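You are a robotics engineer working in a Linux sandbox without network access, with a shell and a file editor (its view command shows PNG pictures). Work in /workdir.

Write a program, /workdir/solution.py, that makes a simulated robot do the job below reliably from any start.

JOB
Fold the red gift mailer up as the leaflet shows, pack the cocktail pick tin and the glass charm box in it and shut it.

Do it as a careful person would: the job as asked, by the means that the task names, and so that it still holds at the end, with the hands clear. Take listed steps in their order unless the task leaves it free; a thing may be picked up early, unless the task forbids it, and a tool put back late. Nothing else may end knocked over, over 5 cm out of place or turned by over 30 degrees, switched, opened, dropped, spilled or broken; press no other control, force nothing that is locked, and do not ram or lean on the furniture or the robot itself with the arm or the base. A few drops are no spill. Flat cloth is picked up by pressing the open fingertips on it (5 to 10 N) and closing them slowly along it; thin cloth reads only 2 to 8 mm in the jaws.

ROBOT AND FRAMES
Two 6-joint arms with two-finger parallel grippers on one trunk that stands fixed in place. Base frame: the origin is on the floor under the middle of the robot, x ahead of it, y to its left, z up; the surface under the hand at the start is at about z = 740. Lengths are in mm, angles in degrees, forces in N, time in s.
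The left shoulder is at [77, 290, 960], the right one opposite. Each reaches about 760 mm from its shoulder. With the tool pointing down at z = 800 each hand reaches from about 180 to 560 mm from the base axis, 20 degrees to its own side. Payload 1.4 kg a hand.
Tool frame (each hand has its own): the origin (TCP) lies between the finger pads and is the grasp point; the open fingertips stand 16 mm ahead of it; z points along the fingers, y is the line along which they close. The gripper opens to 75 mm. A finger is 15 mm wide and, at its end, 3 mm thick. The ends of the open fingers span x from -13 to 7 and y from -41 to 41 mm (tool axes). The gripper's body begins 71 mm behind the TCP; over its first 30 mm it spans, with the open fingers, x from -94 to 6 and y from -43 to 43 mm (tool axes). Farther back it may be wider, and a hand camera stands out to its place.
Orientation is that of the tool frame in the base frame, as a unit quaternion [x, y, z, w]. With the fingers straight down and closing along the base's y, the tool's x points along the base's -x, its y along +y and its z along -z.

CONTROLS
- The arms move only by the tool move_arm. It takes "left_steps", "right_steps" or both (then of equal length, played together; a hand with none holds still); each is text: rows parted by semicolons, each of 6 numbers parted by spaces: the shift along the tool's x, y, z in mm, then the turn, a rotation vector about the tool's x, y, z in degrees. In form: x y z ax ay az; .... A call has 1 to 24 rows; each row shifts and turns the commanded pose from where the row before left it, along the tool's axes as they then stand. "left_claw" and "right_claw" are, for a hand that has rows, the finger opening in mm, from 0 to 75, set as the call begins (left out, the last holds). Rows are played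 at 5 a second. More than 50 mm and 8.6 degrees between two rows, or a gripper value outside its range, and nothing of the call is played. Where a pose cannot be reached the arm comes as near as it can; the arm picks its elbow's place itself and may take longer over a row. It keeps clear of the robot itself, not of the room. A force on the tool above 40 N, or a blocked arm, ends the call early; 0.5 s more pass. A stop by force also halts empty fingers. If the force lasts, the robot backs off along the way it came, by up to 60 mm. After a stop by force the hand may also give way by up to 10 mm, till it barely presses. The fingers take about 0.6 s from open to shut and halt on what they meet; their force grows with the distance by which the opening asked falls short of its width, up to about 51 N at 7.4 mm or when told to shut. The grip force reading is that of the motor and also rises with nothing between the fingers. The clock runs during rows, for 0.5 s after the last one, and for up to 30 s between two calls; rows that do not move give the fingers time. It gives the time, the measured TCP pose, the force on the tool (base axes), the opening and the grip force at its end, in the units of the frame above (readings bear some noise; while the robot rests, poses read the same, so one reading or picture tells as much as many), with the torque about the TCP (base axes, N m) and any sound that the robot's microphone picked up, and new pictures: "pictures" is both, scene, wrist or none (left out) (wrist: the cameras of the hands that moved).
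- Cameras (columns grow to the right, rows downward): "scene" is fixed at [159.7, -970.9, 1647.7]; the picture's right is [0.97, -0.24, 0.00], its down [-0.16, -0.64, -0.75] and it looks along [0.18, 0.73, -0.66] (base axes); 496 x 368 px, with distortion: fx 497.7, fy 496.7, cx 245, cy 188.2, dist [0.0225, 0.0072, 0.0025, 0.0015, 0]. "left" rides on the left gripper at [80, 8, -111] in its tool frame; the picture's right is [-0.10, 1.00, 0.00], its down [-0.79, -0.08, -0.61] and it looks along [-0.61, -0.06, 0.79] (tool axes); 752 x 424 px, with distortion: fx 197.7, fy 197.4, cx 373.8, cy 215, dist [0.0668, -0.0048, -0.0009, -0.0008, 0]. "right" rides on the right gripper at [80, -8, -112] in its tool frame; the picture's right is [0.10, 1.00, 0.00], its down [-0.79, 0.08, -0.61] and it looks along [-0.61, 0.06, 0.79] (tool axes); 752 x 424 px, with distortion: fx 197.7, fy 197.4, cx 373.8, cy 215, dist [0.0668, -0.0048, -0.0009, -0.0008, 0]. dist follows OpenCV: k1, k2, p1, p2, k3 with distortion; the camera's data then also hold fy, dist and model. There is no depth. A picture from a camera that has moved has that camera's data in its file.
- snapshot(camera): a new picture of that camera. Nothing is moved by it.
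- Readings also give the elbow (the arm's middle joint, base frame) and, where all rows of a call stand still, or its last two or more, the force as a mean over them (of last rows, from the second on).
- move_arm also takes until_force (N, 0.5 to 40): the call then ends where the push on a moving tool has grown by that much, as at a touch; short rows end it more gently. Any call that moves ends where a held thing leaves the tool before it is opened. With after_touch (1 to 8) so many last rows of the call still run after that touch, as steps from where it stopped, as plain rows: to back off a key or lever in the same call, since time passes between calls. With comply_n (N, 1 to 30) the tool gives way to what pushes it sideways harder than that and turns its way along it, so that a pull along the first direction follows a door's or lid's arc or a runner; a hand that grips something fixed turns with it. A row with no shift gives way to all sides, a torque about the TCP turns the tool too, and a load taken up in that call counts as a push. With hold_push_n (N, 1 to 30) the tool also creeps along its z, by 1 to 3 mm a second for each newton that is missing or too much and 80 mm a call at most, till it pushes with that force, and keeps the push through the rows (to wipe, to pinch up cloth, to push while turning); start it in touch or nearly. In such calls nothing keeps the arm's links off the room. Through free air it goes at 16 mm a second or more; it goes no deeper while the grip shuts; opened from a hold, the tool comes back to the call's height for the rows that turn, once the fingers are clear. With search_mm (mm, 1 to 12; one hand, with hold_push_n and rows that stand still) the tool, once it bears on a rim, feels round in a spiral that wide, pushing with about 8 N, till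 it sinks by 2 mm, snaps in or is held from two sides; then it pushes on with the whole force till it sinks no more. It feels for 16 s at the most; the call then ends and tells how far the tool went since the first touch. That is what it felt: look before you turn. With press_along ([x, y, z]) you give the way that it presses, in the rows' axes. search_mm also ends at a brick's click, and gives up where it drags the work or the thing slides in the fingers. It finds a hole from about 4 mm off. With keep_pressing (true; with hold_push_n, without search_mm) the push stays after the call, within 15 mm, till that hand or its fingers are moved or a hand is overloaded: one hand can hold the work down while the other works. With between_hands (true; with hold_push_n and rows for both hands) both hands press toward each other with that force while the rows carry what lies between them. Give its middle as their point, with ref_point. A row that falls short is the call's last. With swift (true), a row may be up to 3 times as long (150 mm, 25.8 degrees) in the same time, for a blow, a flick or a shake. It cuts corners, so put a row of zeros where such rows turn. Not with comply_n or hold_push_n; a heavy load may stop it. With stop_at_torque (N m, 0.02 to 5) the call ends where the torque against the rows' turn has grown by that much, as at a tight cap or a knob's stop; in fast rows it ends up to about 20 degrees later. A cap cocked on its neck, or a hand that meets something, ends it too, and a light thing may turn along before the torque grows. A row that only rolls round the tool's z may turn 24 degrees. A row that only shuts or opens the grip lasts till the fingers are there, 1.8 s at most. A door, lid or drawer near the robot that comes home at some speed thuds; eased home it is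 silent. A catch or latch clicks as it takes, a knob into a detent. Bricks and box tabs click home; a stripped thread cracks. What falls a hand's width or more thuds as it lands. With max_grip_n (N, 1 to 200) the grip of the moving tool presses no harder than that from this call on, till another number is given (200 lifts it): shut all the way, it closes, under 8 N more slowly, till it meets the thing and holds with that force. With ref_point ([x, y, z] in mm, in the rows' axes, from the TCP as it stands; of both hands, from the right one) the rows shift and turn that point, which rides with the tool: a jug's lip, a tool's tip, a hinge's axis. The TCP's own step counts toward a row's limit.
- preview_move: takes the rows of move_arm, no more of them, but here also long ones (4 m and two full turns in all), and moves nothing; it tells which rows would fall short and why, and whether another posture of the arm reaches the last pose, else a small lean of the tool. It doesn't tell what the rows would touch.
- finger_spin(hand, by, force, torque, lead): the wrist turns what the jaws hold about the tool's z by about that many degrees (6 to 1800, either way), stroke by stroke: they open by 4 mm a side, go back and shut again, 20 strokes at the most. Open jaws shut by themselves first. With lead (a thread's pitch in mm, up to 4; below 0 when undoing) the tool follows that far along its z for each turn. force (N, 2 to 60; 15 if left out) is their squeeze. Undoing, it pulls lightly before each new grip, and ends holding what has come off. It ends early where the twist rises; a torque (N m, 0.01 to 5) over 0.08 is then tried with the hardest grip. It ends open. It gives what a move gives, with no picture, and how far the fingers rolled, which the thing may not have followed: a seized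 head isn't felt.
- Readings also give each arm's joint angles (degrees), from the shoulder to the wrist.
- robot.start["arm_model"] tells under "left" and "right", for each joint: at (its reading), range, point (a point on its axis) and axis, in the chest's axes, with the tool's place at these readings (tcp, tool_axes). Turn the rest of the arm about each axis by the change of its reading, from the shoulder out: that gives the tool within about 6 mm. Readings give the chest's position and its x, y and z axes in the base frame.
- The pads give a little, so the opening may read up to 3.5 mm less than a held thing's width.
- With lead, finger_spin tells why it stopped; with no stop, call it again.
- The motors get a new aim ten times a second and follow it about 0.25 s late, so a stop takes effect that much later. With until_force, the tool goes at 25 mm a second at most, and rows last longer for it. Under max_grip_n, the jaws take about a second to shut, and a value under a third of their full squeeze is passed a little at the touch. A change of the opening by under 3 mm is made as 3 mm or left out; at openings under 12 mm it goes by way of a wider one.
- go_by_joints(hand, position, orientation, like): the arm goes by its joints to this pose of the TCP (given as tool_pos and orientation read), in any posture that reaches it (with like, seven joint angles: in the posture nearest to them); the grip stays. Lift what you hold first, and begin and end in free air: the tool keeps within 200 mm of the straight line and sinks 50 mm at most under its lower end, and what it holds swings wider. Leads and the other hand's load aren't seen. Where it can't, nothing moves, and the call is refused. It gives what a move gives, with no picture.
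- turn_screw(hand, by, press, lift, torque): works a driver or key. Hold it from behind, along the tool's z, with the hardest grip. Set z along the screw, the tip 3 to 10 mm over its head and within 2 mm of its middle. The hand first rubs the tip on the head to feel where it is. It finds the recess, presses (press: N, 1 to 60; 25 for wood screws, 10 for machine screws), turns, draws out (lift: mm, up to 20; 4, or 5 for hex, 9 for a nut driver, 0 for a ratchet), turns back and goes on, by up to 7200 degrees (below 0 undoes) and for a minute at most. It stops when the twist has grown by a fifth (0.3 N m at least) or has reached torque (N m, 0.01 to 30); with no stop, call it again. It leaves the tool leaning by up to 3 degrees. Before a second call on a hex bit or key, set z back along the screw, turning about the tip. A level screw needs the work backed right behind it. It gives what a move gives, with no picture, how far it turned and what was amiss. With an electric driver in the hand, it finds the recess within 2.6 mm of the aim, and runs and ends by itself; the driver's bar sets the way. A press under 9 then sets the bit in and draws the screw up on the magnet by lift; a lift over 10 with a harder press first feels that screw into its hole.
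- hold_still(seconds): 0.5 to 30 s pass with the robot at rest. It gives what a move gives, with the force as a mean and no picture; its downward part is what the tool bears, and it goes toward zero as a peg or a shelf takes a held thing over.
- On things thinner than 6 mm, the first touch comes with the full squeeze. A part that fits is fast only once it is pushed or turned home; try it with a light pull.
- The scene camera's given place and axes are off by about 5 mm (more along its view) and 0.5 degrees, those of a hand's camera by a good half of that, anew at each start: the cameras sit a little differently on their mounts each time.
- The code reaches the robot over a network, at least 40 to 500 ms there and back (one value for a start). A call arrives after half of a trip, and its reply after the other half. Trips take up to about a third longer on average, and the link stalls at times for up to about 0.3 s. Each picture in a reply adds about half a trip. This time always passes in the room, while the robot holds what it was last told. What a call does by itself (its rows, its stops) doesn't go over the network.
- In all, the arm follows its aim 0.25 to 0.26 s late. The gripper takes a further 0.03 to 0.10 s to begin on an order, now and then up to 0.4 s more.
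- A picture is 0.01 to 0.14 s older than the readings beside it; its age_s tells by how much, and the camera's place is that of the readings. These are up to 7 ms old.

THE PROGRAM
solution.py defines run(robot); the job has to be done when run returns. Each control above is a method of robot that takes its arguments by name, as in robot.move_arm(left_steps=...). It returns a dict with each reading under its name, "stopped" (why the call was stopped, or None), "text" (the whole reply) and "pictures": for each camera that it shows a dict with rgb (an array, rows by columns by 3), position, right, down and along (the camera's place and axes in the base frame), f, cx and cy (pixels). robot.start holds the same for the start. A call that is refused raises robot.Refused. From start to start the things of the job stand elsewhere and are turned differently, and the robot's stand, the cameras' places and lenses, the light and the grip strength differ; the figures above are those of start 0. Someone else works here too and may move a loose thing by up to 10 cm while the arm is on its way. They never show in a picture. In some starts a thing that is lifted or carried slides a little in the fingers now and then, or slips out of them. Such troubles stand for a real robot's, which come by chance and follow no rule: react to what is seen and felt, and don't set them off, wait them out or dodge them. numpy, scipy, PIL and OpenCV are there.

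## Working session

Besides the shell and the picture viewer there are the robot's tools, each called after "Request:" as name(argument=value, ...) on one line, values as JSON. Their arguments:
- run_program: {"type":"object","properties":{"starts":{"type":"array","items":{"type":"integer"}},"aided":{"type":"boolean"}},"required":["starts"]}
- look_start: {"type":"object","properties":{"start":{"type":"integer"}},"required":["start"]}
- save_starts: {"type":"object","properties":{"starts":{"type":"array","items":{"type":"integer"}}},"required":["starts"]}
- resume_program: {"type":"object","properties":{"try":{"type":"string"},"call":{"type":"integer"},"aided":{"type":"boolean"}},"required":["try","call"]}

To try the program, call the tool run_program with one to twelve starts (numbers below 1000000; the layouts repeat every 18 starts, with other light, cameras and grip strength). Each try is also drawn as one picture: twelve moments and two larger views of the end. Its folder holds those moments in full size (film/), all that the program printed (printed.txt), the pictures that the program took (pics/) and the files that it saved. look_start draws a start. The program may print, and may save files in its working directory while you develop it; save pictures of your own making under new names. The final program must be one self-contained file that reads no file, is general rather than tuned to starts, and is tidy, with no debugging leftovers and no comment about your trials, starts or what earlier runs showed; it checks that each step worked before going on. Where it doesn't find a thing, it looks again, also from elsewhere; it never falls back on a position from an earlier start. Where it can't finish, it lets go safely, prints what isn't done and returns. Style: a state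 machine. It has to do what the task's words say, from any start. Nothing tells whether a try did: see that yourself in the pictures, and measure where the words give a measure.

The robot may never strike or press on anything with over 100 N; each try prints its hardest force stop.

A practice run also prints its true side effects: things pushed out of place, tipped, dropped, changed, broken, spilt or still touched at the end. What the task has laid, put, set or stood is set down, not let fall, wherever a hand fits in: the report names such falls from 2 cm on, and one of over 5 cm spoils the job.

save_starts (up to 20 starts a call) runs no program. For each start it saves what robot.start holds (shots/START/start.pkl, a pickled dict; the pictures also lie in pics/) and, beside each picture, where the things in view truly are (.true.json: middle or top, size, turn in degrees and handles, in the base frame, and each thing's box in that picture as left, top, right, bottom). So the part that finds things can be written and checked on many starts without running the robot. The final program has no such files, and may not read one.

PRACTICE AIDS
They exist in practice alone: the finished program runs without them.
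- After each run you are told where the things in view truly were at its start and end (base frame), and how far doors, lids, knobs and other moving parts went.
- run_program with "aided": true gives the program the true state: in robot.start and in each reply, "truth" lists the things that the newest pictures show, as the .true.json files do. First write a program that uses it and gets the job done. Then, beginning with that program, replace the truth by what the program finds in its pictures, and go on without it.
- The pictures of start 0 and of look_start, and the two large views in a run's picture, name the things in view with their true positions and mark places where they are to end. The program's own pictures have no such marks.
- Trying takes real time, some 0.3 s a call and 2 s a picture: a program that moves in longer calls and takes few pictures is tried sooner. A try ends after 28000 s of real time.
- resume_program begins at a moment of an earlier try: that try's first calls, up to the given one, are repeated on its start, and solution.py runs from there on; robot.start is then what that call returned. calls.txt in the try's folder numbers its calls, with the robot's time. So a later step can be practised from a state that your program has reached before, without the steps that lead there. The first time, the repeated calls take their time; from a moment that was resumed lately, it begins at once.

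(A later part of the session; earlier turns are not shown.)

```bash
cd /workdir && cat src/a_math.py src/b_card.py src/c_vision.py
```

```text
"""Folds the red gift mailer, packs the tin and the charm box in it and shuts it.

The job is a state machine (class Job). Each state looks at the mailer, tests
whether its step is done, and either does the step or hands over to the next.
Lengths are in mm, angles in degrees, forces in N. Moves are laid out in the
mailer's frame: u to the right, v toward the lid, z up from the table.
"""
import collections
import copy
import itertools
import re

import cv2
import numpy as np
from scipy.ndimage import map_coordinates
from scipy.spatial.transform import Rotation

TABLE = 740.0
LEFT, RIGHT = -1, 1
SIDES = (LEFT, RIGHT)
NAME = {LEFT: "left", RIGHT: "right"}


class Trouble(Exception):
    """A step went otherwise than planned; the hands withdraw and the state begins anew."""


class Failure(Exception):
    """The job cannot be finished."""


# ---------------------------------------------------------------- geometry

def vec(*values):
    return np.array(values, float)


U, V, Z = np.eye(3)
NO_FORCE = np.zeros(3)


def norm(a):
    return float(np.linalg.norm(a))


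def unit(a):
    return np.asarray(a, float) / norm(a)


def cos_sin(angle):
    return np.cos(np.radians(angle)), np.sin(np.radians(angle))


def heading(angle):
    return vec(*cos_sin(angle), 0)


def inward(side):
    return 90 + 90 * side


def outward(side):
    return 90 - 90 * side


def both(value):
    return dict.fromkeys(SIDES, value)


def rotation(vector):
    return cv2.Rodrigues(np.radians(np.asarray(vector, float)))[0]


def rotvec(matrix):
    return np.degrees(cv2.Rodrigues(matrix)[0].ravel())


def tool(aim, tilt, camera):
    """Fingers down, tilted toward the heading aim; the hand camera lies toward the heading camera."""
    x = heading(camera)
    return rotation(tilt * heading(aim - 90)) @ np.column_stack([x, np.cross(-Z, x), -Z])


def blade(aim, tilt, lean, camera):
    """As tool, with the hand also leaning toward its camera, which lifts its broad body clear."""
    return tool(aim, tilt, camera) @ rotation([0, -lean, 0])


def finger_toward(axes, direction, opening):
    """Offset along the tool's y of the open finger that lies toward direction."""
    return (opening / 2 + 1) * np.sign(axes[:, 1] @ direction)


# -------------------------------------------------------------- the mailer

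THICK = 2.5


def blank_panels():
    """Each panel of the flat blank: its parent, a point on its crease, the crease's axis, its outline."""
    def mirrored(half):
        return half + [(-u, v) for u, v in half[::-1] if u]

    panels = {
        "base": (None, (0, 56.5), (-1, 0), mirrored([(93.3, -56.5), (93.3, 56.5)])),
        "front": ("base", (0, -56.5), (-1, 0), mirrored(
            [(0, -109.5), (5, -110.8), (8.7, -114.5), (10, -119.5), (90, -119.5), (90, -56.5)])),
        "back": ("base", (0, 56.5), (1, 0), mirrored([(90, 56.5), (90, 119.5)])),
        "lid": ("back", (0, 119.5), (1, 0), mirrored([(82.3, 119.5), (82.3, 229)])),
        "flap": ("lid", (0, 229), (1, 0), mirrored([(77, 229), (77, 262), (74, 273), (66, 280), (55, 283)])),
    }
    ear = [(90, 59), (141, 59), (141, 101), (116, 115), (90, 117)]
    for side in SIDES:
        for name, parent, crease, outline in (
            ("front ear", "front", 90, [(u, -v) for u, v in ear[::-1]]),
            ("back ear", "back", 90, ear),
            ("outer", "base", 93.3, [(93.3, -56.5), (156.3, -56.5), (156.3, 56.5), (93.3, 56.5)]),
            ("rim", ("outer", side), 156.3, [(156.3, -53), (163.1, -53), (163.1, 53), (156.3, 53)]),
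            ("inner", ("rim", side), 163.1, [(163.1, -52.5), (223, -50), (223, 50), (163.1, 52.5)]),
            ("wing", "lid", 82.3,
             [(82.3, 119.5), (100, 125.5), (118, 141), (134.5, 166), (134.5, 201), (82.3, 219)]),
        ):
            panels[name, side] = (parent, (side * crease, 0), (0, -side),
                                  [(side * u, v) for u, v in outline][::side])
    return panels


def outline_samples(corners, step=5):
    """Points along an anticlockwise outline and their outward normals; zero normals mark the corners."""
    corners = np.array(corners, float)
    points, normals = [], []
    for a, b in zip(corners, np.roll(corners, -1, 0)):
        length, along = norm(b - a), unit(b - a)
        points.append(a)
        normals.append((0, 0))
        if length > 8:
            for t in np.linspace(3.5, length - 3.5, int(length / step)):
                points.append(a + t * along)
                normals.append((along[1], -along[0]))
    return np.pad(points, ((0, 0), (0, 1))), np.pad(np.array(normals, float), ((0, 0), (0, 1)))


PANELS = blank_panels()
CREASES = list(PANELS)[1:]
SAMPLES = {name: outline_samples(panel[3]) for name, panel in PANELS.items()}


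def hangs_on(name, crease):
    return name is not None and (name == crease or hangs_on(PANELS[name][0], crease))


CARRIED = {crease: np.concatenate([np.full(len(SAMPLES[name][0]), hangs_on(name, crease)) for name in PANELS])
           for crease in PANELS}


def panel_mask(corners):
    """A panel's area on a grid of whole millimetres that begins at (-250, -250) of the flat blank."""
    return cv2.fillPoly(np.zeros((560, 560), np.uint8), [np.int32(np.round(corners)) + 250], 1).T > 0


MASKS = {name: panel_mask(panel[3]) for name, panel in PANELS.items()}


class Mailer:
    """What is believed of the mailer: its place (x, y, turn) and the angle of each crease."""

    def __init__(self):
        self.place = vec(380, 0, -90)
        self.angle = dict.fromkeys(PANELS, 0.0)

    def frame(self):
        return vec(*self.place[:2], TABLE), rotation(self.place[2] * Z)

    def panels(self):
        """Axes and origin of each panel's middle plane in the base frame."""
        origin, axes = self.frame()
        placed = {None: (axes, origin + THICK / 2 * Z)}
        for name, (parent, point, axis, _) in PANELS.items():
            axes, origin = placed[parent]
            fold, point = rotation(vec(*axis, 0) * self.angle[name]), vec(*point, 0)
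            placed[name] = axes @ fold, origin + axes @ (point - fold @ point)
        del placed[None]
        return placed

    def outlines(self, eye):
        """The outline of the face that each panel turns to the eye."""
        return [(SAMPLES[name][0] + THICK / 2 * np.sign((eye - origin) @ axes[:, 2]) * Z) @ axes.T + origin
                for name, (axes, origin) in self.panels().items()]

    def cast(self, eye, points):
        """Sends rays through points and tells how far behind each of them the first card lies."""
        rays = points - eye
        nearest = np.full(len(rays), np.inf)
        for name, (axes, origin) in self.panels().items():
            start, along = (eye - origin) @ axes, rays @ axes
            share = -start[2] / (along[:, 2] + 1e-9)
            u, v = np.clip(start[:2] + share[:, None] * along[:, :2] + 250.5, 0, 559).astype(int).T
            nearest = np.where(MASKS[name][u, v] & (share > 0) & (share < nearest), share, nearest)
        return (nearest - 1) * np.linalg.norm(rays, axis=1)

    def point(self, name, u, v):
        """Where a point of the flat blank now lies, in the mailer's frame."""
        (origin, frame), (axes, offset) = self.frame(), self.panels()[name]
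        return frame.T @ (axes @ vec(u, v, 0) + offset - origin)


class Item:
    """A small box of one colour that is to be packed."""

    def __init__(self, name, colour, size):
        self.name, self.colour, self.size = name, colour, vec(*size)
        self.place = vec(400, 0, 0)
        self.seen = False

    def top(self):
        corners = np.array([(-1, -1, 2), (1, -1, 2), (1, 1, 2), (-1, 1, 2)]) * self.size / 2
        return corners @ rotation(self.place[2] * Z).T + vec(*self.place[:2], TABLE)

    def outlines(self, eye):
        top = self.top()
        foot = top - self.size[2] * Z
        return [top] + [np.array([top[i - 1], top[i], foot[i], foot[i - 1]]) for i in range(4)]

# ------------------------------------------------------------------ vision

class View:
    """A picture with its camera's place, and the solids of the robot that may hide things in it.

    doubt tells how far off the camera may be: along the base axes (mm) and about them (degrees).
    """

    def __init__(self, picture, axes, eye, doubt, solids):
        self.lens = {key: picture[key] for key in ("f", "fy", "cx", "cy", "dist")}
        self.axes, self.eye, self.doubt = axes, eye, np.repeat(doubt, 3)
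        r, g, b = cv2.GaussianBlur(picture["rgb"].astype(np.float32), (0, 0), 0.7).transpose(2, 0, 1)
        self.chroma = np.minimum(r - g, r - 2 * g + b)
        self.redness = self.chroma / (r + 10)
        self.bluish = b > 1.08 * g
        self.shades = np.log(r + 20), 0.6 * np.log(g + 20)
        self.hidden = np.zeros(r.shape, np.uint8)
        for solid in solids:
            ahead = self.in_front(solid)
            if ahead.sum() > 2:
                cv2.fillConvexPoly(self.hidden, cv2.convexHull(np.int32(self.project(solid[ahead]))), 1)
        self.evidence = {"red": np.clip((self.redness - 0.3) / 0.08, -1, 1)}
        blueness, greenness = (b - np.maximum(r, g)) / (b + 10) - 0.1, (g - r) / (g + 10) - 0.06
        for colour, shade in (("green", np.minimum(greenness, -blueness) / 0.06), ("blue", blueness / 0.06)):
            shade = cv2.morphologyEx(shade, cv2.MORPH_CLOSE, np.ones((5, 5)))
            self.evidence[colour] = np.clip(shade, -0.1, 1)
            self.evidence["red"][shade > 1] = 0
        for shade in self.evidence.values():
            shade[(self.hidden > 0) & (shade < 0)] = 0
        red, disc = self.evidence["red"], cv2.getStructuringElement(cv2.MORPH_ELLIPSE, (3, 3))
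        self.clear_red = np.maximum(cv2.erode(red, disc), 0) + np.minimum(cv2.dilate(red, disc), 0)

    def in_front(self, points):
        local = (points - self.eye) @ self.axes
        return local[..., 2] > 0.3 * np.linalg.norm(local, axis=-1)

    def project(self, points):
        local = (points - self.eye) @ self.axes
        depth = np.maximum(local[..., 2], 0.3 * np.hypot(local[..., 0], local[..., 1]) + 1e-6)
        x, y = local[..., 0] / depth, local[..., 1] / depth
        k1, k2, p1, p2, k3 = self.lens["dist"]
        r2 = np.minimum(x * x + y * y, 6)
        gain = 1 + k1 * r2 + k2 * r2 ** 2 + k3 * r2 ** 3
        return np.stack([
            self.lens["f"] * (x * gain + 2 * p1 * x * y + p2 * (r2 + 2 * x * x)) + self.lens["cx"],
            self.lens["fy"] * (y * gain + 2 * p2 * x * y + p1 * (r2 + 2 * y * y)) + self.lens["cy"]], -1)

    def pixel_size(self, thing):
        return norm(vec(*thing.place[:2], TABLE) - self.eye) / self.lens["f"]

    def silhouette(self, thing):
        outlines = thing.outlines(self.eye)
        ends = np.cumsum([len(outline) for outline in outlines])[:-1]
        return filled(self.hidden.shape, np.split(self.project(np.vstack(outlines)), ends))

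    def table_map(self, colour, xs, ys):
        """The evidence of a colour, laid out on a grid on the table."""
        grid = np.stack(np.broadcast_arrays(xs[None], ys[:, None], TABLE), -1)
        pixels = self.project(grid).astype(np.float32)
        return cv2.remap(self.evidence[colour], pixels, None, cv2.INTER_LINEAR) * self.in_front(grid)

    def edges(self, mailer):
        """The outlines' pixels, their normals and spacing, and which are to show on the silhouette or within it."""
        points, placed = np.vstack(mailer.outlines(self.eye)), mailer.panels()
        outward = np.vstack([SAMPLES[name][1] @ placed[name][0].T for name in PANELS])
        along = np.vstack([np.cross(Z, SAMPLES[name][1]) @ placed[name][0].T for name in PANELS])
        pixels = self.project(points)
        tangent = self.project(points + along) - pixels
        spacing = np.linalg.norm(tangent, axis=1)
        normal = tangent[:, ::-1] * (1, -1) / (spacing[:, None] + 1e-9)
        normal *= np.sign(((self.project(points + outward) - pixels) * normal).sum(1))[:, None]
        across = np.cross(points - self.eye, along)
        across *= np.sign((across * outward).sum(1, keepdims=True)) / (np.linalg.norm(across, axis=1)[:, None] + 1e-9)
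        across *= 2.5 * self.pixel_size(mailer)
        before, own, beyond = (mailer.cast(self.eye, points + side * across) for side in (-1, 0, 1))
        shown = self.in_front(points) & (spacing > 0.05) & (own > -3)
        return pixels, normal, spacing, shown & np.isinf(beyond), shown & np.isfinite(before + beyond) & (
            before + beyond > 15)

    def find_edges(self, mailer, reach):
        """Pairs points of the mailer's outlines with the nearest borders of red, or of shade within the red."""
        pixels, normal, spacing, outer, inner = self.edges(mailer)
        free = outer | inner
        pixels, normal, spacing, outer = pixels[free], normal[free], spacing[free], outer[free]

        def sample(image, offsets, order=1):
            at = pixels[:, None] + offsets[..., None] * normal[:, None]
            return map_coordinates(image, [at[..., 1], at[..., 0]], order=order, mode="nearest")

        steps = np.arange(-reach - 1, reach + 1.1, 0.5)
        drop, *changes = (profile[:, :-4] - profile[:, 4:]
                          for profile in (sample(image, steps) for image in (self.chroma, *self.shades)))
        drop = np.where(outer[:, None], drop, np.hypot(*changes))
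        best = (drop * (1 - np.where(outer, 0.3, 0.6)[:, None] * abs(steps[2:-2]) / reach)).argmax(1)
        peak = np.clip(best, 1, drop.shape[1] - 2)
        a, b, c = (drop[np.arange(len(peak)), peak + i] for i in (-1, 0, 1))
        offset = steps[peak + 2] + np.clip(0.25 * (a - c) / np.minimum(a - 2 * b + c, -1e-6), -0.5, 0.5)
        found = pixels + offset[:, None] * normal
        across = offset[:, None] + vec(-2, 2.5)
        redness = sample(self.redness, across)
        open_to_view = ((found > 4) & (found < vec(*self.hidden.shape[::-1]) - 5)).all(1)
        open_to_view &= ~sample(self.hidden, across, 0).any(1)
        good = open_to_view & (best == peak) & np.where(outer, (redness[:, 0] > 0.3) & (redness[:, 1] < 0.27),
                                                        (b > 0.09) & (redness.max(1) > 0.3))
        weight = np.minimum(1, 1.25 * spacing) * np.where(outer, 1, 0.5)
        return np.flatnonzero(free)[good], found[good], normal[good], weight[good], weight[open_to_view].sum()


def filled(shape, polygons):
    mask = np.zeros(shape, np.uint8)
    for polygon in polygons:
        cv2.fillPoly(mask, [np.int32(np.round(polygon * 16))], 1, shift=4)
    return mask


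def search(thing, views, colour, span, turns, step, radius, pull=0.0):
    """Moves the thing to where it covers most of its colour, its first face counting double.

    Returns the share of it that is seen there.
    """
    half, shifts = int(radius / step), int(span / step)
    grid = np.arange(-half - shifts, half + shifts + 1) * step
    start = thing.place.copy()
    maps = [view.table_map(colour, start[0] + grid, start[1] + grid) for view in views]
    offsets = np.arange(-shifts, shifts + 1) * step
    best = (-np.inf, 0, start)
    for turn in turns:
        thing.place = start + (0, 0, turn)
        total, shares = -pull * (np.hypot(offsets[None], offsets[:, None]) + abs(turn)), []
        for view, seen in zip(views, maps):
            eye = view.eye
            shadows = [eye[:2] + (p[:, :2] - eye[:2]) * (eye[2] - TABLE) / np.maximum(eye[2] - p[:, 2:], 20)
                       for p in thing.outlines(eye)]
            shadows = [(shadow - start[:2]) / step + half for shadow in shadows]
            shape = filled((2 * half + 1,) * 2, shadows) + filled((2 * half + 1,) * 2, shadows[:1])
            shares.append(cv2.matchTemplate(seen, shape.astype(np.float32), cv2.TM_CCORR) / max(shape.sum(), 1))
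            total = total + shares[-1]
        i, j = np.unravel_index(total.argmax(), total.shape)
        if total[i, j] > best[0]:
            best = total[i, j], max(share[i, j] for share in shares), start + (offsets[j], offsets[i], turn)
    thing.place = best[2]
    return best[1]


def agreement(mailer, views):
    """How well the pictures bear the belief out: by the red that it covers and by the edges that show."""
    score = 0.0
    for view in views:
        *_, weights, total = view.find_edges(mailer, 2)
        area = view.clear_red[view.silhouette(mailer) > 0].sum() * view.pixel_size(mailer) ** 2
        score += weights.sum() - total / 2 + area / 100
    return score


def scan(mailer, views, crease):
    """Gives a crease the angle that fits best, if that fits clearly better than the believed one. Tells if so."""
    believed, scores = mailer.angle[crease], {}
    for angle in (believed, *range(0, 103, 6)):
        mailer.angle[crease] = angle
        scores[angle] = agreement(mailer, views) - 14 * (angle != believed)
    mailer.angle[crease] = max(scores, key=scores.get)
    return mailer.angle[crease] != believed


def refine(mailer, views, creases=(), reaches=(8, 5, 3), place_doubt=10.0):
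    """Least squares on the silhouette: the mailer's place, the given creases, and the cameras within their doubt.

    Returns the share of the silhouette that lies on a border of red, and the information on the unknowns.
    """
    creases = list(dict.fromkeys(creases))
    first = 3 + len(creases)
    doubt = np.concatenate([[place_doubt] * 3, [3.0] * len(creases), *(np.r_[view.doubt, 0.2] for view in views)])
    moved = np.zeros(len(doubt))
    for reach in reaches:
        matches = [view.find_edges(mailer, reach) for view in views]
        for _ in range(2):
            info, pull, placed = np.diag(doubt ** -2.0), moved / doubt ** 2, mailer.panels()
            on_border = 0
            for k, (view, (good, found, normal, weight, _)) in enumerate(zip(views, matches)):
                points = np.vstack(mailer.outlines(view.eye))[good]
                pixels, column = view.project(points), first + 7 * k
                slope = np.stack([((view.project(points + 0.1 * e) - pixels) * normal).sum(1) * 10
                                  for e in np.eye(3)], 1)
                jacobian = np.zeros((len(points), len(doubt)))
                jacobian[:, :2] = slope[:, :2]
                jacobian[:, 2] = np.radians(np.cross(points - mailer.frame()[0], slope)[:, 2])
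                for i, crease in enumerate(creases):
                    (axes, origin), (_, point, axis, _) = placed[crease], PANELS[crease]
                    torque = np.cross(points - origin - axes @ vec(*point, 0), slope) @ (axes @ vec(*axis, 0))
                    jacobian[:, 3 + i] = np.radians(torque) * CARRIED[crease][good]
                jacobian[:, column:column + 3] = -slope
                jacobian[:, column + 3:column + 6] = -np.radians(np.cross(points - view.eye, slope))
                jacobian[:, column + 6] = 1
                error = ((pixels - found) * normal).sum(1) + moved[column + 6]
                on_border += weight @ (abs(error) < 1.5)
                weight = weight / (1 + (error / (0.25 * reach)) ** 2)
                info += jacobian.T @ (weight[:, None] * jacobian)
                pull += jacobian.T @ (weight * error)
            step = -np.linalg.solve(info, pull)
            moved += step
            mailer.place = mailer.place + step[:3]
            for crease, change in zip(creases, step[3:]):
                mailer.angle[crease] += change
            for view, change in zip(views, step[first:].reshape(-1, 7)):
                view.eye, view.axes = view.eye + change[:3], rotation(change[3:6]) @ view.axes
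    return on_border / max(40, sum(match[4] for match in matches)), info


def find_mailer(mailer, pictures, outcomes):
    """Finds the mailer's place and folds. outcomes are sets of angles that it may have now, the likeliest first.

    Returns the share of its edges that show.
    """
    fits = []
    for outcome in outcomes:
        trial, views = copy.deepcopy(mailer), [copy.copy(view) for view in pictures]
        trial.angle.update(outcome)
        search(trial, views, "red", 120, range(-30, 31, 5), 4, 300, pull=0.001)
        loose = [crease for crease in ("back", "front") if trial.angle[crease] > 3]
        loose += [crease for crease in outcome if 3 < trial.angle[crease] < 78]
        refine(trial, views, loose)
        fits.append((agreement(trial, views) - 10 * bool(fits), trial, views, loose))
    _, trial, views, loose = max(fits, key=lambda fit: fit[0])
    for doubtful in (dict.fromkeys(itertools.chain(*outcomes)), CREASES):
        for _ in range(3):
            changed = [crease for crease in doubtful if scan(trial, views, crease)]
            loose += changed
            share = refine(trial, views, loose)[0]
            if not changed:
                break
        if share > 0.7:
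            break
    mailer.place = trial.place
    mailer.angle.update(trial.angle)
    return share


def share_in_box(item, floor, mailer, views):
    """How much of an item's top shows over a floor in the box, where the shade leaves little of its colour."""
    origin, frame = mailer.frame()
    grid = vec(*itertools.product(range(-80, 81, 4), range(-50, 51, 4), [floor + item.size[2]]))
    points, shows = origin + grid @ frame.T, np.zeros(len(grid), bool)
    for view in views:
        pixels = view.project(points)
        seen = view.in_front(points) & (mailer.cast(view.eye, points) > 0)
        seen &= ((pixels > 0) & (pixels < vec(*view.hidden.shape[::-1]) - 1)).all(1)
        at = tuple(np.int32(np.round(pixels[seen])).T[::-1])
        shows[seen] |= (view.redness[at] < 0.15) & (view.bluish[at] == (item.colour == "blue")) & (view.hidden[at] == 0)
    return 16 * shows.sum() / item.size[:2].prod()


def find_item(item, views, span):
    """Looks for an item within span of its believed place; tells whether it is seen."""
    believed = item.place.copy()
    search(item, views, item.colour, span, range(-90, 90, 15), 5, 100)
    share = search(item, views, item.colour, 9, np.arange(-10, 11, 2.0), 1.5, 100)
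    if share < 0.45:
        item.place = believed
    return share >= 0.45
```

```bash
cd /workdir && cat src/d_rig.py
```

```text
# ---------------------------------------------------------------- the arms

JOINTS = [0, 1, 3, 4, 5, 6]
FINGERTIP = vec(0, 0, 16)
SERVO_GAIN = vec(80, 80, 80, 10, 10, 10)            # N m per radian
LINK_FLEX = vec(0.05, 0.03, 0.08, 0.55, 0.3, 0.3)   # degrees per N m that the readings miss
FRICTION_LAG = vec(0.4, 0.8, 0.6, 0.45, 0.45, 0.35)  # degrees


def solid(points):
    """A convex solid, as points along the lines between its corners."""
    return np.array([a + (b - a) * t for a, b in itertools.combinations(np.array(points, float), 2)
                     for t in (0, 0.25, 0.5, 0.75, 1)])


def block(xs, ys, zs):
    return solid(list(itertools.product(xs, ys, zs)))


FINGER = solid([(x, y, 19) for x in (-10, 10) for y in (-3, 6)]
               + [(x, y, -58) for x in (-100, 10) for y in (-3, 32)])
PALM = block((-100, 12), (-75, 75), (-56, -100))
WRIST = block((-85, -5), (-40, 40), (-100, -210))
CAMERA = block((0, 115), (-32, 32), (-92, -148))
JOINT = block((-45, 45), (-45, 45), (-45, 45))
TRUNK = block((-100, 166), (-430, 430), (790, 878))


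class Step:
    """A waypoint in the mailer's frame: a fingertip's place, the tool's axes and the force it is to exert.

    finger is the offset of that fingertip along the tool's y.
    """

    def __init__(self, at, axes, force=NO_FORCE, finger=0.0):
        self.at, self.axes, self.finger = np.array(at, float), axes, finger
        self.force = np.array(force, float)


class Arm:
    """An arm's kinematics, its calibration, and the soft joints' give and lag."""

    def __init__(self, side, start):
        self.side, self.name = side, NAME[side]
        model, chest = start["arm_model"][self.name], np.array(start["chest position"])
        self.zero, self.range = np.array(model["at"])[JOINTS], np.array(model["range"])[JOINTS]
        self.points = np.array(model["point"])[JOINTS] + chest
        self.axes = np.array([unit(axis) for axis in np.array(model["axis"])[JOINTS]])
        self.tcp = np.array(model["tcp"]) + chest
        self.tool_axes = Rotation.from_matrix(np.array(model["tool_axes"]).T).as_matrix()
        self.calibration = np.zeros(12)   # joint offsets, then the camera's shift and turn on its mount
        self.lag, self.trim, self.torque = np.zeros(6), np.zeros(6), np.zeros(6)
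        self.nudge = np.zeros(3)
        self.read(start)
        self.command = self.pose
        self.restart()

    def read(self, reply):
        self.pose = (np.array(reply[self.name + "_tool_pos"], float),
                     Rotation.from_quat(reply[self.name + "_orientation"]).as_matrix())
        self.joints = self.inverse(*self.pose, np.array(reply[self.name + "_joint angles"])[JOINTS])
        self.opening = reply[self.name + "_opening"]

    def restart(self):
        """Gives up the last waypoint for the present pose."""
        self.aimed_joints, self.torque, self.nudge = self.joints, np.zeros(6), np.zeros(3)
        place, axes = self.true_pose()
        self.aim = place + axes @ FINGERTIP, axes, NO_FORCE

    def chain(self, joints):
        """The TCP, the tool's axes, and each joint's point and axis."""
        turn, shift, points, axes = np.eye(3), np.zeros(3), [], []
        for point, axis, angle in zip(self.points, self.axes, joints - self.zero):
            points.append(turn @ point + shift)
            axes.append(turn @ axis)
            joint = rotation(axis * angle)
            shift, turn = shift + turn @ (point - joint @ point), turn @ joint
        return turn @ self.tcp + shift, turn @ self.tool_axes, np.array(points), np.array(axes)

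    def inverse(self, place, tool_axes, joints):
        joints = np.array(joints, float)
        for _ in range(30):
            now, now_axes, points, axes = self.chain(joints)
            error = np.r_[place - now, 3 * rotvec(tool_axes @ now_axes.T)]
            if error @ error < 1e-4:
                break
            jacobian = np.vstack([np.radians(np.cross(axes, now - points)).T, 3 * axes.T])
            step = np.linalg.solve(jacobian.T @ jacobian + 1e-3 * np.eye(6), jacobian.T @ error)
            joints += step * min(1, 25 / abs(step).max())
        return joints

    def sag(self, joints):
        """How far the links bend under their own weight, as joint angles."""
        _, tool_axes, p, axes = self.chain(joints)
        masses = vec(0, 1.2, 1.0, 0.45, 0.4, 0.7)[:, None]
        centres = np.array([p[0], (p[1] + p[2]) / 2, (p[2] + p[3]) / 2, p[4], p[5], p[5] + 40 * tool_axes[:, 2]])
        moments = np.array([(masses[i:] * (centres[i:] - p[i])).sum(0) for i in range(6)])
        return 9.81e-3 * np.cross(moments, axes)[:, 2] * LINK_FLEX * (0, 1, 1, 1, 1, 0)

    def true_pose(self):
        return self.chain(self.joints + self.calibration[:6] + self.sag(self.joints) - self.torque * LINK_FLEX)[:2]

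    def levers(self, joints):
        """Joint torque (N m) for each newton at the fingertips."""
        place, tool_axes, points, axes = self.chain(joints)
        return np.cross(axes, place + tool_axes @ FINGERTIP - points) / 1000

    def posture(self, tip, axes):
        """The joints for a pose, with the wrist's roll taken within its range."""
        joints = self.inverse(tip - axes @ FINGERTIP, axes, self.zero)
        joints[5] = (joints[5] + 180) % 360 - 180
        return joints

    def margin(self, tip, axes):
        """How far the joints stay from their stops (degrees) with the fingertips at tip; negative out of reach."""
        joints = self.posture(tip, axes)
        place, reached = self.chain(joints)[:2]
        miss = norm(place + reached @ FINGERTIP - tip)
        return -miss if miss > 1 else min((joints - self.range[:, 0]).min(), (self.range[:, 1] - joints).min())

    def joints_for(self, tip, axes, near):
        """The joint readings at which the fingertips truly lie at tip."""
        true = self.inverse(tip - axes @ FINGERTIP, axes, near + self.calibration[:6])
        return true - self.calibration[:6] - self.sag(true)

    def plan(self, goals, stride, twist):
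        """Rows that carry the fingertips through the goals, leading them so far as to exert each goal's force."""
        tip, axes, force = self.aim
        joints, rows, command = self.joints_for(tip, axes, self.joints), [], self.command
        for goal_tip, goal_axes, goal_force in self.with_wide_turns_split(goals):
            turn = rotvec(axes.T @ goal_axes)
            count = max(norm(goal_tip - tip) / stride, norm(turn) / twist, norm(goal_force - force) / 2.5)
            for t in np.linspace(0, 1, max(1, int(np.ceil(count - 0.05))) + 1)[1:]:
                before = joints
                joints = self.joints_for(tip + (goal_tip - tip) * t, axes @ rotation(turn * t), joints)
                self.lag = np.clip(self.lag + 2 * (joints - before), -FRICTION_LAG, FRICTION_LAG)
                self.torque = self.bearable(joints, self.levers(joints) @ (force + (goal_force - force) * t))
                lead = np.degrees(self.torque / SERVO_GAIN) + self.torque * LINK_FLEX + self.lag + self.trim
                last, command = command, self.chain(np.clip(joints + lead, *(self.range + (2, -2)).T))[:2]
                rows += rows_between(last, command)
            tip, axes, force = goal_tip, goal_axes, goal_force
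        self.aim, self.aimed_joints = (tip, axes, force), joints
        return rows

    def with_wide_turns_split(self, goals):
        """Puts a goal halfway into each wide turn, so that the wrist rolls the way round that its range allows."""
        for last, goal in zip([self.aim, *goals], goals):
            if norm(rotvec(last[1].T @ goal[1])) > 100:
                halfway = self.chain((self.posture(*last[:2]) + self.posture(*goal[:2])) / 2)[1]
                yield (last[0] + goal[0]) / 2, halfway, goal[2]
            yield goal

    def follow(self, rows):
        """Keeps track of the commanded pose through rows that were played."""
        for row in rows:
            place, axes = self.command
            self.command = place + axes @ row[:3], axes @ rotation(row[3:])

    def reaches_aim(self):
        """Tells whether the last waypoint lies within the joints' ranges, or all but."""
        joints = np.clip(self.aimed_joints + self.calibration[:6], *self.range.T)
        place, axes = self.chain(joints)[:2]
        return norm(place + axes @ FINGERTIP - self.aim[0]) < 30

    def bearable(self, joints, torque):
        """Scales torque down so that the command stays within the lead that the controller allows."""
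        place, axes = self.chain(joints)[:2]
        led, led_axes = self.chain(joints + np.degrees(torque / SERVO_GAIN))[:2]
        return torque / max(1, norm(led - place) / 118, norm(rotvec(axes.T @ led_axes)) / 22.5)

    def mount(self, picture):
        """The hand camera's given axes and place in the tool's frame."""
        (place, axes), (camera, eye) = self.pose, given_camera(picture)
        return axes.T @ camera, axes.T @ (eye - place)

    def camera(self, mount, joints, calibration):
        place, axes = self.chain(joints + calibration[:6] + self.sag(joints))[:2]
        return axes @ rotation(calibration[9:]) @ mount[0], place + axes @ (mount[1] + calibration[6:9])

    def solids(self, own_camera):
        place, axes = self.true_pose()
        finger = FINGER + self.opening / 2 * V
        parts = [finger, finger * (1, -1, 1), PALM, WRIST] + ([] if own_camera else [CAMERA])
        points = self.chain(self.joints)[2]
        links = [] if own_camera else [np.vstack([JOINT + a, JOINT + b]) for a, b in zip(points[1:], points[2:])]
        return [part @ axes.T + place for part in parts] + links


def rows_between(pose, goal):
    (place, axes), turn = pose, rotvec(pose[1].T @ goal[1])
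    count = max(1, int(np.ceil(max(norm(goal[0] - place) / 49, norm(turn) / 8.5))))
    return [np.r_[(axes @ rotation(turn * i / count)).T @ (goal[0] - place), turn] / count for i in range(count)]


def given_camera(picture):
    return np.column_stack([picture["right"], picture["down"], picture["along"]]), np.array(picture["position"], float)


class Rig:
    """Moves the fingertips in the mailer's frame and takes calibrated pictures."""

    def __init__(self, robot, mailer):
        self.robot, self.mailer, self.reply = robot, mailer, robot.start
        self.arms = {side: Arm(side, robot.start) for side in SIDES}
        self.scene = given_camera(robot.start["pictures"]["scene"])
        self.sightings, self.clicks, self.load = [], 0, None

    def call(self, control, **arguments):
        try:
            self.reply = getattr(self.robot, control)(**arguments)
        except self.robot.Refused as refusal:
            self.restart(SIDES)
            raise Trouble(f"a move was refused: {refusal}") from refusal
        for arm in self.arms.values():
            arm.read(self.reply)
        self.clicks += sum(line.count("click") for line in self.reply["text"].split("\n") if line.startswith("heard"))
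        DEV.called(self, control, arguments)  #D

    def restart(self, sides):
        for side in sides:
            self.arms[side].restart()

    def tip(self, side, finger=0.0):
        (origin, frame), (place, axes) = self.mailer.frame(), self.arms[side].true_pose()
        return frame.T @ (place + axes @ (FINGERTIP + finger * V) - origin)

    def axes(self, side):
        """The aimed axes of a tool."""
        return self.mailer.frame()[1].T @ self.arms[side].aim[1]

    def aimed(self, side):
        """The waypoint that a hand was last sent to."""
        (origin, frame), (tip, axes, force) = self.mailer.frame(), self.arms[side].aim
        return Step(frame.T @ (tip - origin), frame.T @ axes, frame.T @ force)

    def fixed(self, x, y, height, axes, force=NO_FORCE):
        """A waypoint that is given in the base frame, with its height over the table."""
        origin, frame = self.mailer.frame()
        return Step(frame.T @ (vec(x, y, TABLE + height) - origin), frame.T @ axes, force)

    def go(self, ways, claws=None, stride=35, twist=7.5, rest=0, grip=None, pictures=None, retries=2, exact=True):
        """Plays a waypoint, or a list of them, for each hand in ways; claws are finger openings by hand.

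        Unless exact, a pose out of reach is let pass.
        """
        origin, frame = self.mailer.frame()
        ways = {side: way if isinstance(way, list) else [way] for side, way in ways.items()}
        rows = {side: self.arms[side].plan(
            [(origin + frame @ (step.at - step.finger * step.axes[:, 1]), frame @ step.axes, frame @ step.force)
             for step in way], stride, twist) for side, way in ways.items()}
        if exact and not all(self.arms[side].reaches_aim() for side in rows):
            self.restart(rows)
            raise Trouble("a pose is out of reach")
        count = max(map(len, rows.values())) + rest
        for first in range(0, count, 24):
            last = min(count, first + 24)
            hitch = self.play({side: (own + [np.zeros(6)] * count)[first:last] for side, own in rows.items()},
                              claws or {}, grip, pictures if last == count else None)
            if hitch:
                ends = {side: self.aimed(side) for side in SIDES}
                self.restart(SIDES)
                if retries and "left the tool" in hitch:
                    return self.go(ends, claws, stride, twist, rest, grip, pictures, retries - 1, exact)
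                if exact or self.reply["stopped"]:
                    raise Trouble(hitch)
                return

    def play(self, rows, claws, grip=None, pictures=None):
        """Makes one move and keeps track of the commanded poses. Tells why the move ended early, if it did."""
        arguments = {NAME[side] + "_claw": float(opening) for side, opening in claws.items()}
        for side, own in rows.items():
            arguments[NAME[side] + "_steps"] = ";".join(" ".join(f"{x:.3f}" for x in row) for row in own)
        arguments.update({key: value for key, value in (("max_grip_n", grip), ("pictures", pictures)) if value})
        self.call("move_arm", **arguments)
        if self.reply["stopped"]:
            for arm in self.arms.values():
                arm.command = arm.pose
            return self.reply["stopped"]
        short = re.search(r"(left|right) hand out of reach.*?row (\d+).*?short by ([\d.]+) mm", self.reply["text"])
        for side, own in rows.items():
            own = own[:int(short[2])] if short else own
            if short and short[1] == NAME[side]:
                own[-1] = own[-1] * max(0.0, 1 - float(short[3]) / (norm(own[-1][:3]) + 1e-6))
            self.arms[side].follow(own)
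        return short and "a pose was out of reach"

    def claw(self, sides, opening, grip=200, rows=3):
        """Sets the fingers while the hands keep still."""
        self.play({side: [np.zeros(6)] * rows for side in sides}, dict.fromkeys(sides, opening), grip)
        if self.reply["stopped"]:
            ends = {side: self.aimed(side) for side in SIDES}
            self.restart(SIDES)
            self.go(ends, dict.fromkeys(sides, opening), rest=rows)

    def settle(self, ways, within=1.5, **options):
        """Goes as go does, then trims away what the soft joints fell short by."""
        self.go(ways, **options)
        ends = {side: way[-1] if isinstance(way, list) else way for side, way in ways.items()}
        off = [side for side, end in ends.items() if norm(end.at - self.tip(side, end.finger)) > within]
        for side in off:
            arm = self.arms[side]
            arm.trim = np.clip(arm.trim + 0.8 * (arm.aimed_joints - arm.joints), -2.5, 2.5)
        if off:
            self.go({side: ends[side] for side in off})

    def track(self, steps, limit=4, gain=0.6, level=False, **options):
        """Goes to one waypoint a hand, and builds up a small extra force against the error that is left."""
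        self.go({side: Step(step.at, step.axes, step.force + self.arms[side].nudge, step.finger)
                 for side, step in steps.items()}, **options)
        keep = vec(1, 1, not level)
        for side, step in steps.items():
            error = keep * (step.at - self.tip(side, step.finger))
            nudge = self.arms[side].nudge + gain * keep * (self.stiffness(side) @ error)
            self.arms[side].nudge = nudge / max(1, norm(nudge) / limit)

    def stiffness(self, side):
        frame, levers = self.mailer.frame()[1], self.arms[side].levers(self.arms[side].joints)
        return frame.T @ np.linalg.inv(levers.T @ (levers / SERVO_GAIN[:, None])) @ frame / 1000

    def relax(self, *sides):
        for side in sides:
            self.arms[side].nudge = np.zeros(3)

    def lift(self, sides, height):
        """Takes the force off the hands and raises them."""
        self.relax(*sides)
        self.go({side: [Step(self.tip(side) + rise * Z, self.axes(side)) for rise in (0, height)] for side in sides})

    def wait(self, seconds):
        self.call("hold_still", seconds=seconds)

    def take_pictures(self):
        self.play(both([np.zeros(6)]), {}, pictures="both")

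    def views(self, doubt=(1.5, 0.4)):
        """The pictures of the last move, by camera, with the hand cameras where the calibration puts them."""
        views = {}
        for name, picture in self.reply["pictures"].items():
            solids = [TRUNK] + [part for arm in self.arms.values() for part in arm.solids(arm.name == name)]
            if name == "scene":
                views[name] = View(picture, *self.scene, (0.5, 0.03), solids)
            for side, arm in self.arms.items():
                if arm.name == name:
                    camera = arm.camera(arm.mount(picture), arm.joints, arm.calibration)
                    views[side] = View(picture, *camera, doubt, solids)
        return views

    def sight(self, side):
        """Fits the last picture of a hand camera to the flat blank and keeps it for the calibration."""
        view, arm = self.views((15, 4))[side], self.arms[side]
        share, info = refine(self.mailer, [view], reaches=(32, 22, 14, 8, 4, 3), place_doubt=1e-3)
        DEV.sighted(self, side, view, share)  #D
        if share > 0.7:
            spread = np.linalg.inv(info)[3:9, 3:9] + np.diag(vec(0.8, 0.8, 0.8, 0.2, 0.2, 0.2) ** 2)
            self.sightings.append((side, arm.mount(self.reply["pictures"][arm.name]), arm.joints,
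                                   view.axes, view.eye, np.linalg.inv(np.linalg.cholesky(spread))))

    def sight_both(self):
        for side in SIDES:
            self.sight(side)

    def blank_unmoved(self):
        """Tells from the last scene picture whether the blank still lies where it is believed to."""
        believed = self.mailer.place
        share = refine(self.mailer, [self.views()["scene"]], reaches=(6, 4, 3))[0]
        moved, self.mailer.place = abs(self.mailer.place - believed), believed
        return share > 0.6 and (moved < (4, 4, 1.2)).all()

    def calibrate(self):
        """Solves for both arms' calibrations and for the shift and turn by which the scene camera is off."""
        pivot = vec(350, 0, TABLE)
        doubt = np.r_[np.tile([1.5, 1.5, 1.5, 2.5, 2, 2.5, 1.5, 1.5, 2, 0.3, 0.3, 0.3], 2), 8, 8, 0.7]

        def corrected(axes, eye, x):
            turn = rotation(x[26] * Z)
            return turn @ axes, pivot + turn @ (eye - pivot) + vec(*x[24:26], 0)

        def errors(x):
            parts = [x / doubt]
            for side, mount, joints, axes, eye, weight in self.sightings:
                axes, eye = corrected(axes, eye, x)
                own_axes, own_eye = self.arms[side].camera(mount, joints, x[:12] if side == LEFT else x[12:24])
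                error = weight @ np.r_[own_eye - eye, rotvec(own_axes @ axes.T)]
                parts.append(error / (1 + error @ error / 50) ** 0.25)
            return np.concatenate(parts)

        x = np.r_[self.arms[LEFT].calibration, self.arms[RIGHT].calibration, 0, 0, 0]
        for _ in range(5):
            error = errors(x)
            jacobian = np.stack([(errors(x + 0.02 * e) - error) / 0.02 for e in np.eye(27)], 1)
            x -= np.linalg.lstsq(jacobian, error, rcond=None)[0]
        DEV.log("calibration", x[:12], x[12:24], x[24:], np.linalg.norm(errors(x)[27:].reshape(-1, 6), axis=1))  #D
        self.arms[LEFT].calibration, self.arms[RIGHT].calibration = x[:12], x[12:24]
        self.scene = corrected(*self.scene, x)
        self.sightings = [(*old[:3], *corrected(*old[3:5], x), old[5]) for old in self.sightings]
        self.mailer.place = np.r_[corrected(np.eye(3), self.mailer.frame()[0], x)[1][:2], self.mailer.place[2] + x[26]]
```

Request:
run_program(starts=[30,31,32,33,34,35,36,38,39,43,44], aided=true)

```text
start 30: the program ran to its end; ended at 1227 s after 530 calls; force stops 0; side effects: none; picture: runs/088_start30/film.png
truly, at the start (base frame, mm): red gift mailer middle [269.0, -42.0, 741.0], turned -63.0 degrees; cocktail pick tin middle [361.0, 263.0, 749.0], turned 87.0 degrees; red gift mailer inside top [273.0, -40.0, 743.0], turned -63.0 degrees; glass charm box middle [351.0, -399.0, 750.0], turned 68.0 degrees; red gift mailer left back ear middle [294.0, 100.0, 741.0], turned to 0.0 degrees (shut 90.0, open 0.0); red gift mailer left outer wall middle [212.0, 69.0, 741.0], turned to -0.0 degrees (shut 90.0, open 0.0); red gift mailer left wall top middle [196.0, 100.0, 741.0], turned to 0.0 degrees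 (shut 90.0, open 0.0); red gift mailer back wall middle [347.0, -2.0, 741.0], turned to -0.0 degrees (shut 90.0, open 0.0); red gift mailer right inner wall middle [358.0, -215.0, 741.0], turned to 0.0 degrees (shut 90.0, open 0.0); red gift mailer right wall top middle [342.0, -184.0, 741.0], turned to 0.0 degrees (shut 90.0, open 0.0); red gift mailer left inner wall middle [180.0, 131.0, 741.0], turned to 0.0 degrees (shut 90.0, open 0.0); red gift mailer right outer wall middle [326.0, -153.0, 741.0], turned to -0.0 degrees (shut 90.0, open 0.0); red gift mailer left lid wing middle [376.0, 131.0, 741.0], turned to 0.0 degrees (shut 90.0, open 0.0); red gift mailer left front ear middle [139.0, 21.0, 741.0], turned to -0.0 degrees (shut 90.0, open 0.0); red gift mailer right front ear middle [244.0, -184.0, 741.0], turned to -0.0 degrees (shut 90.0, open 0.0); red gift mailer lid middle [424.0, 38.0, 741.0], turned to -0.0 degrees (shut 90.0, open 0.0)
truly, at the end (base frame, mm): red gift mailer left wall top middle [383.0, 95.0, 805.0], turned to 81.3 degrees (shut 90.0, open 0.0); red gift mailer right wall top middle [346.0, -82.0, 805.0], turned to 80.9 degrees (shut 90.0, open 0.0); red gift mailer left outer wall middle [384.0, 98.0, 773.0], turned to 89.6 degrees (shut 90.0, open 0.0); red gift mailer left inner wall middle [383.0, 91.0, 775.0], turned to 98.0 degrees (shut 90.0, open 0.0); red gift mailer right outer wall middle [345.0, -85.0, 773.0], turned to 89.6 degrees (shut 90.0, open 0.0); red gift mailer right inner wall middle [346.0, -78.0, 775.0], turned to 98.3 degrees (shut 90.0, open 0.0); red gift mailer right lid wing middle [348.0, -74.0, 779.0], turned to 89.0 degrees (shut 90.0, open 0.0); red gift mailer lid middle [365.0, 6.0, 802.0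], turned to 91.5 degrees (shut 90.0, open 0.0); red gift mailer front wall middle [309.0, 18.0, 773.0], turned to 89.5 degrees (shut 90.0, open 0.0); red gift mailer back wall middle [419.0, -5.0, 773.0], turned to 90.9 degrees (shut 90.0, open 0.0); mailer leaflet middle [716.0, 10.0, 873.0], turned -85.0 degrees
truly, parts that move: red gift mailer left back ear turns from 90 (shut) to 0 (open) degrees: 0 at the start, -25.8 to 153.1 on the way, 89.5 at the end; red gift mailer left outer wall turns from 90 (shut) to 0 (open) degrees: -0 at the start, -0.1 to 90.4 on the way, 89.6 at the end; red gift mailer left wall top turns from 90 (shut) to 0 (open) degrees: 0 at the start, -0.4 to 98.7 on the way, 81.3 at the end; red gift mailer back wall turns from 90 (shut) to 0 (open) degrees: -0 at the start, -0 to 147 on the way, 90.9 at the end; red gift mailer right inner wall turns from 90 (shut) to 0 (open) degrees: 0 at the start, -0.5 to 110.4 on the way, 98.3 at the end; red gift mailer right wall top turns from 90 (shut) to 0 (open) degrees: 0 at the start, -0.7 to 98.7 on the way, 80.9 at the end; red gift mailer left inner wall turns from 90 (shut) to 0 (open) degrees: 0 at the start, 0 to 110 on the way, 98 at the end; red gift mailer right outer wall turns from 90 (shut) to 0 (open) degrees: -0 at the start, -0.6 to 90.4 on the way, 89.6 at the end
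The mailer is folded, packed and shut.

start 31: the program ran to its end; ended at 1115 s after 464 calls; force stops 0; side effects: none; picture: runs/088_start31/film.png
truly, at the start (base frame, mm): red gift mailer middle [347.0, -16.0, 741.0], turned -71.0 degrees; cocktail pick tin middle [508.0, 275.0, 749.0], turned 148.0 degrees; red gift mailer inside top [350.0, -15.0, 743.0], turned -71.0 degrees; glass charm box middle [484.0, -308.0, 750.0], turned 47.0 degrees; red gift mailer left outer wall middle [306.0, 102.0, 741.0], turned to -0.0 degrees (shut 90.0, open 0.0); red gift mailer left wall top middle [295.0, 135.0, 741.0], turned to 0.0 degrees (shut 90.0, open 0.0); red gift mailer left inner wall middle [284.0, 168.0, 741.0], turned to 0.0 degrees (shut 90.0, open 0.0); red gift mailer left back ear middle [391.0, 121.0, 741.0], turned to 0.0 degrees (shut 90.0, open 0.0); red gift mailer left front ear middle [227.0, 65.0, 741.0], turned to -0.0 degrees (shut 90.0, open 0.0); red gift mailer back wall middle [430.0, 12.0, 741.0], turned to -0.0 degrees (shut 90.0, open 0.0); red gift mailer left lid wing middle [478.0, 140.0, 741.0], turned to 0.0 degrees (shut 90.0, open 0.0); red gift mailer front wall middle [263.0, -44.0, 741.0], turned to 0.0 degrees (shut 90.0, open 0.0); red gift mailer lid middle [512.0, 40.0, 741.0], turned to -0.0 degrees (shut 90.0, open 0.0); red gift mailer right back ear middle [466.0, -97.0, 741.0], turned to 0.0 degrees (shut 90.0, open 0.0); red gift mailer right outer wall middle [387.0, -134.0, 741.0], turned to -0.0 degrees (shut 90.0, open 0.0); red gift mailer right front ear middle [302.0, -153.0, 741.0], turned to -0.0 degrees (shut 90.0, open 0.0)
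truly, at the end (base frame, mm): red gift mailer right wall top middle [385.0, -96.0, 805.0], turned to 81.1 degrees (shut 90.0, open 0.0); red gift mailer left wall top middle [395.0, 84.0, 805.0], turned to 80.6 degrees (shut 90.0, open 0.0); red gift mailer right outer wall middle [384.0, -99.0, 773.0], turned to 89.6 degrees (shut 90.0, open 0.0); red gift mailer left outer wall middle [395.0, 87.0, 773.0], turned to 89.6 degrees (shut 90.0, open 0.0); red gift mailer right inner wall middle [385.0, -92.0, 775.0], turned to 98.2 degrees (shut 90.0, open 0.0); red gift mailer right lid wing middle [386.0, -88.0, 779.0], turned to 89.0 degrees (shut 90.0, open 0.0); red gift mailer left inner wall middle [395.0, 80.0, 775.0], turned to 98.6 degrees (shut 90.0, open 0.0); red gift mailer lid middle [390.0, -6.0, 802.0], turned to 91.4 degrees (shut 90.0, open 0.0); red gift mailer tuck flap middle [336.0, -3.0, 772.0], turned to 88.2 degrees (shut 90.0, open 0.0); red gift mailer front wall middle [333.0, -3.0, 773.0], turned to 89.2 degrees (shut 90.0, open 0.0); red gift mailer back wall middle [446.0, -9.0, 773.0], turned to 91.0 degrees (shut 90.0, open 0.0)
truly, parts that move: red gift mailer left outer wall turns from 90 (shut) to 0 (open) degrees: -0 at the start, -0.8 to 90.4 on the way, 89.6 at the end; red gift mailer left wall top turns from 90 (shut) to 0 (open) degrees: 0 at the start, -0.4 to 99.5 on the way, 80.6 at the end; red gift mailer left inner wall turns from 90 (shut) to 0 (open) degrees: 0 at the start, -0.1 to 103.8 on the way, 98.6 at the end; red gift mailer left back ear turns from 90 (shut) to 0 (open) degrees: 0 at the start, -22 to 150.8 on the way, 89.5 at the end; red gift mailer left front ear turns from 90 (shut) to 0 (open) degrees: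 -0 at the start, -12.2 to 148.9 on the way, 89.5 at the end; red gift mailer back wall turns from 90 (shut) to 0 (open) degrees: -0 at the start, -0 to 145.7 on the way, 91 at the end; red gift mailer left lid wing turns from 90 (shut) to 0 (open) degrees: 0 at the start, -1.5 to 90.5 on the way, 89 at the end; red gift mailer front wall turns from 90 (shut) to 0 (open) degrees: 0 at the start, 0 to 140.8 on the way, 89.2 at the end
The mailer is folded, packed and shut.

start 32: the program ran to its end; ended at 921 s after 424 calls; force stops 0; side effects: none; picture: runs/088_start32/film.png
truly, at the start (base frame, mm): red gift mailer middle [326.0, -2.0, 741.0], turned -113.0 degrees; cocktail pick tin middle [409.0, 259.0, 749.0], turned 137.0 degrees; red gift mailer inside top [330.0, -4.0, 743.0], turned -113.0 degrees; glass charm box middle [404.0, -378.0, 750.0], turned -154.0 degrees; red gift mailer right back ear middle [362.0, -142.0, 741.0], turned to 0.0 degrees (shut 90.0, open 0.0); red gift mailer right lid wing middle [447.0, -167.0, 741.0], turned to 0.0 degrees (shut 90.0, open 0.0); red gift mailer right wall top middle [264.0, -150.0, 741.0], turned to 0.0 degrees (shut 90.0, open 0.0); red gift mailer right outer wall middle [278.0, -118.0, 741.0], turned to -0.0 degrees (shut 90.0, open 0.0); red gift mailer right inner wall middle [251.0, -181.0, 741.0], turned to 0.0 degrees (shut 90.0, open 0.0); red gift mailer front wall middle [246.0, 32.0, 741.0], turned to 0.0 degrees (shut 90.0, open 0.0); red gift mailer back wall middle [408.0, -37.0, 741.0], turned to -0.0 degrees (shut 90.0, open 0.0); red gift mailer left front ear middle [291.0, 137.0, 741.0], turned to -0.0 degrees (shut 90.0, open 0.0); red gift mailer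 lid middle [487.0, -70.0, 741.0], turned to -0.0 degrees (shut 90.0, open 0.0); red gift mailer left outer wall middle [375.0, 113.0, 741.0], turned to -0.0 degrees (shut 90.0, open 0.0); red gift mailer right front ear middle [202.0, -75.0, 741.0], turned to -0.0 degrees (shut 90.0, open 0.0); red gift mailer left wall top middle [388.0, 145.0, 741.0], turned to 0.0 degrees (shut 90.0, open 0.0)
truly, at the end (base frame, mm): red gift mailer right wall top middle [398.0, -100.0, 805.0], turned to 80.3 degrees (shut 90.0, open 0.0); red gift mailer left wall top middle [407.0, 80.0, 805.0], turned to 80.4 degrees (shut 90.0, open 0.0); red gift mailer right outer wall middle [398.0, -104.0, 773.0], turned to 89.6 degrees (shut 90.0, open 0.0); red gift mailer left outer wall middle [408.0, 83.0, 773.0], turned to 89.6 degrees (shut 90.0, open 0.0); red gift mailer right inner wall middle [398.0, -97.0, 775.0], turned to 99.0 degrees (shut 90.0, open 0.0); red gift mailer right lid wing middle [400.0, -93.0, 779.0], turned to 89.0 degrees (shut 90.0, open 0.0); red gift mailer left inner wall middle [407.0, 76.0, 775.0], turned to 98.9 degrees (shut 90.0, open 0.0); red gift mailer lid middle [403.0, -10.0, 802.0], turned to 91.5 degrees (shut 90.0, open 0.0); red gift mailer front wall middle [346.0, -7.0, 773.0], turned to 89.3 degrees (shut 90.0, open 0.0); mailer leaflet middle [722.0, -22.0, 873.0], turned -79.0 degrees
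truly, parts that move: red gift mailer right back ear turns from 90 (shut) to 0 (open) degrees: 0 at the start, -13.4 to 156.9 on the way, 89.5 at the end; red gift mailer right lid wing turns from 90 (shut) to 0 (open) degrees: 0 at the start, -0.4 to 89 on the way, 89 at the end; red gift mailer right wall top turns from 90 (shut) to 0 (open) degrees: 0 at the start, -0.4 to 98.1 on the way, 80.3 at the end; red gift mailer right outer wall turns from 90 (shut) to 0 (open) degrees: -0 at the start, -0 to 90.4 on the way, 89.6 at the end; red gift mailer right inner wall turns from 90 (shut) to 0 (open) degrees: 0 at the start, -0.1 to 103.2 on the way, 99 at the end; red gift mailer front wall turns from 90 (shut) to 0 (open) degrees: 0 at the start, 0 to 137.9 on the way, 89.3 at the end; red gift mailer back wall turns from 90 (shut) to 0 (open) degrees: -0 at the start, -0 to 142.5 on the way, 91.2 at the end; red gift mailer left front ear turns from 90 (shut) to 0 (open) degrees: -0 at the start, -6.2 to 149.2 on the way, 89.5 at the end
The mailer is folded, packed and shut.

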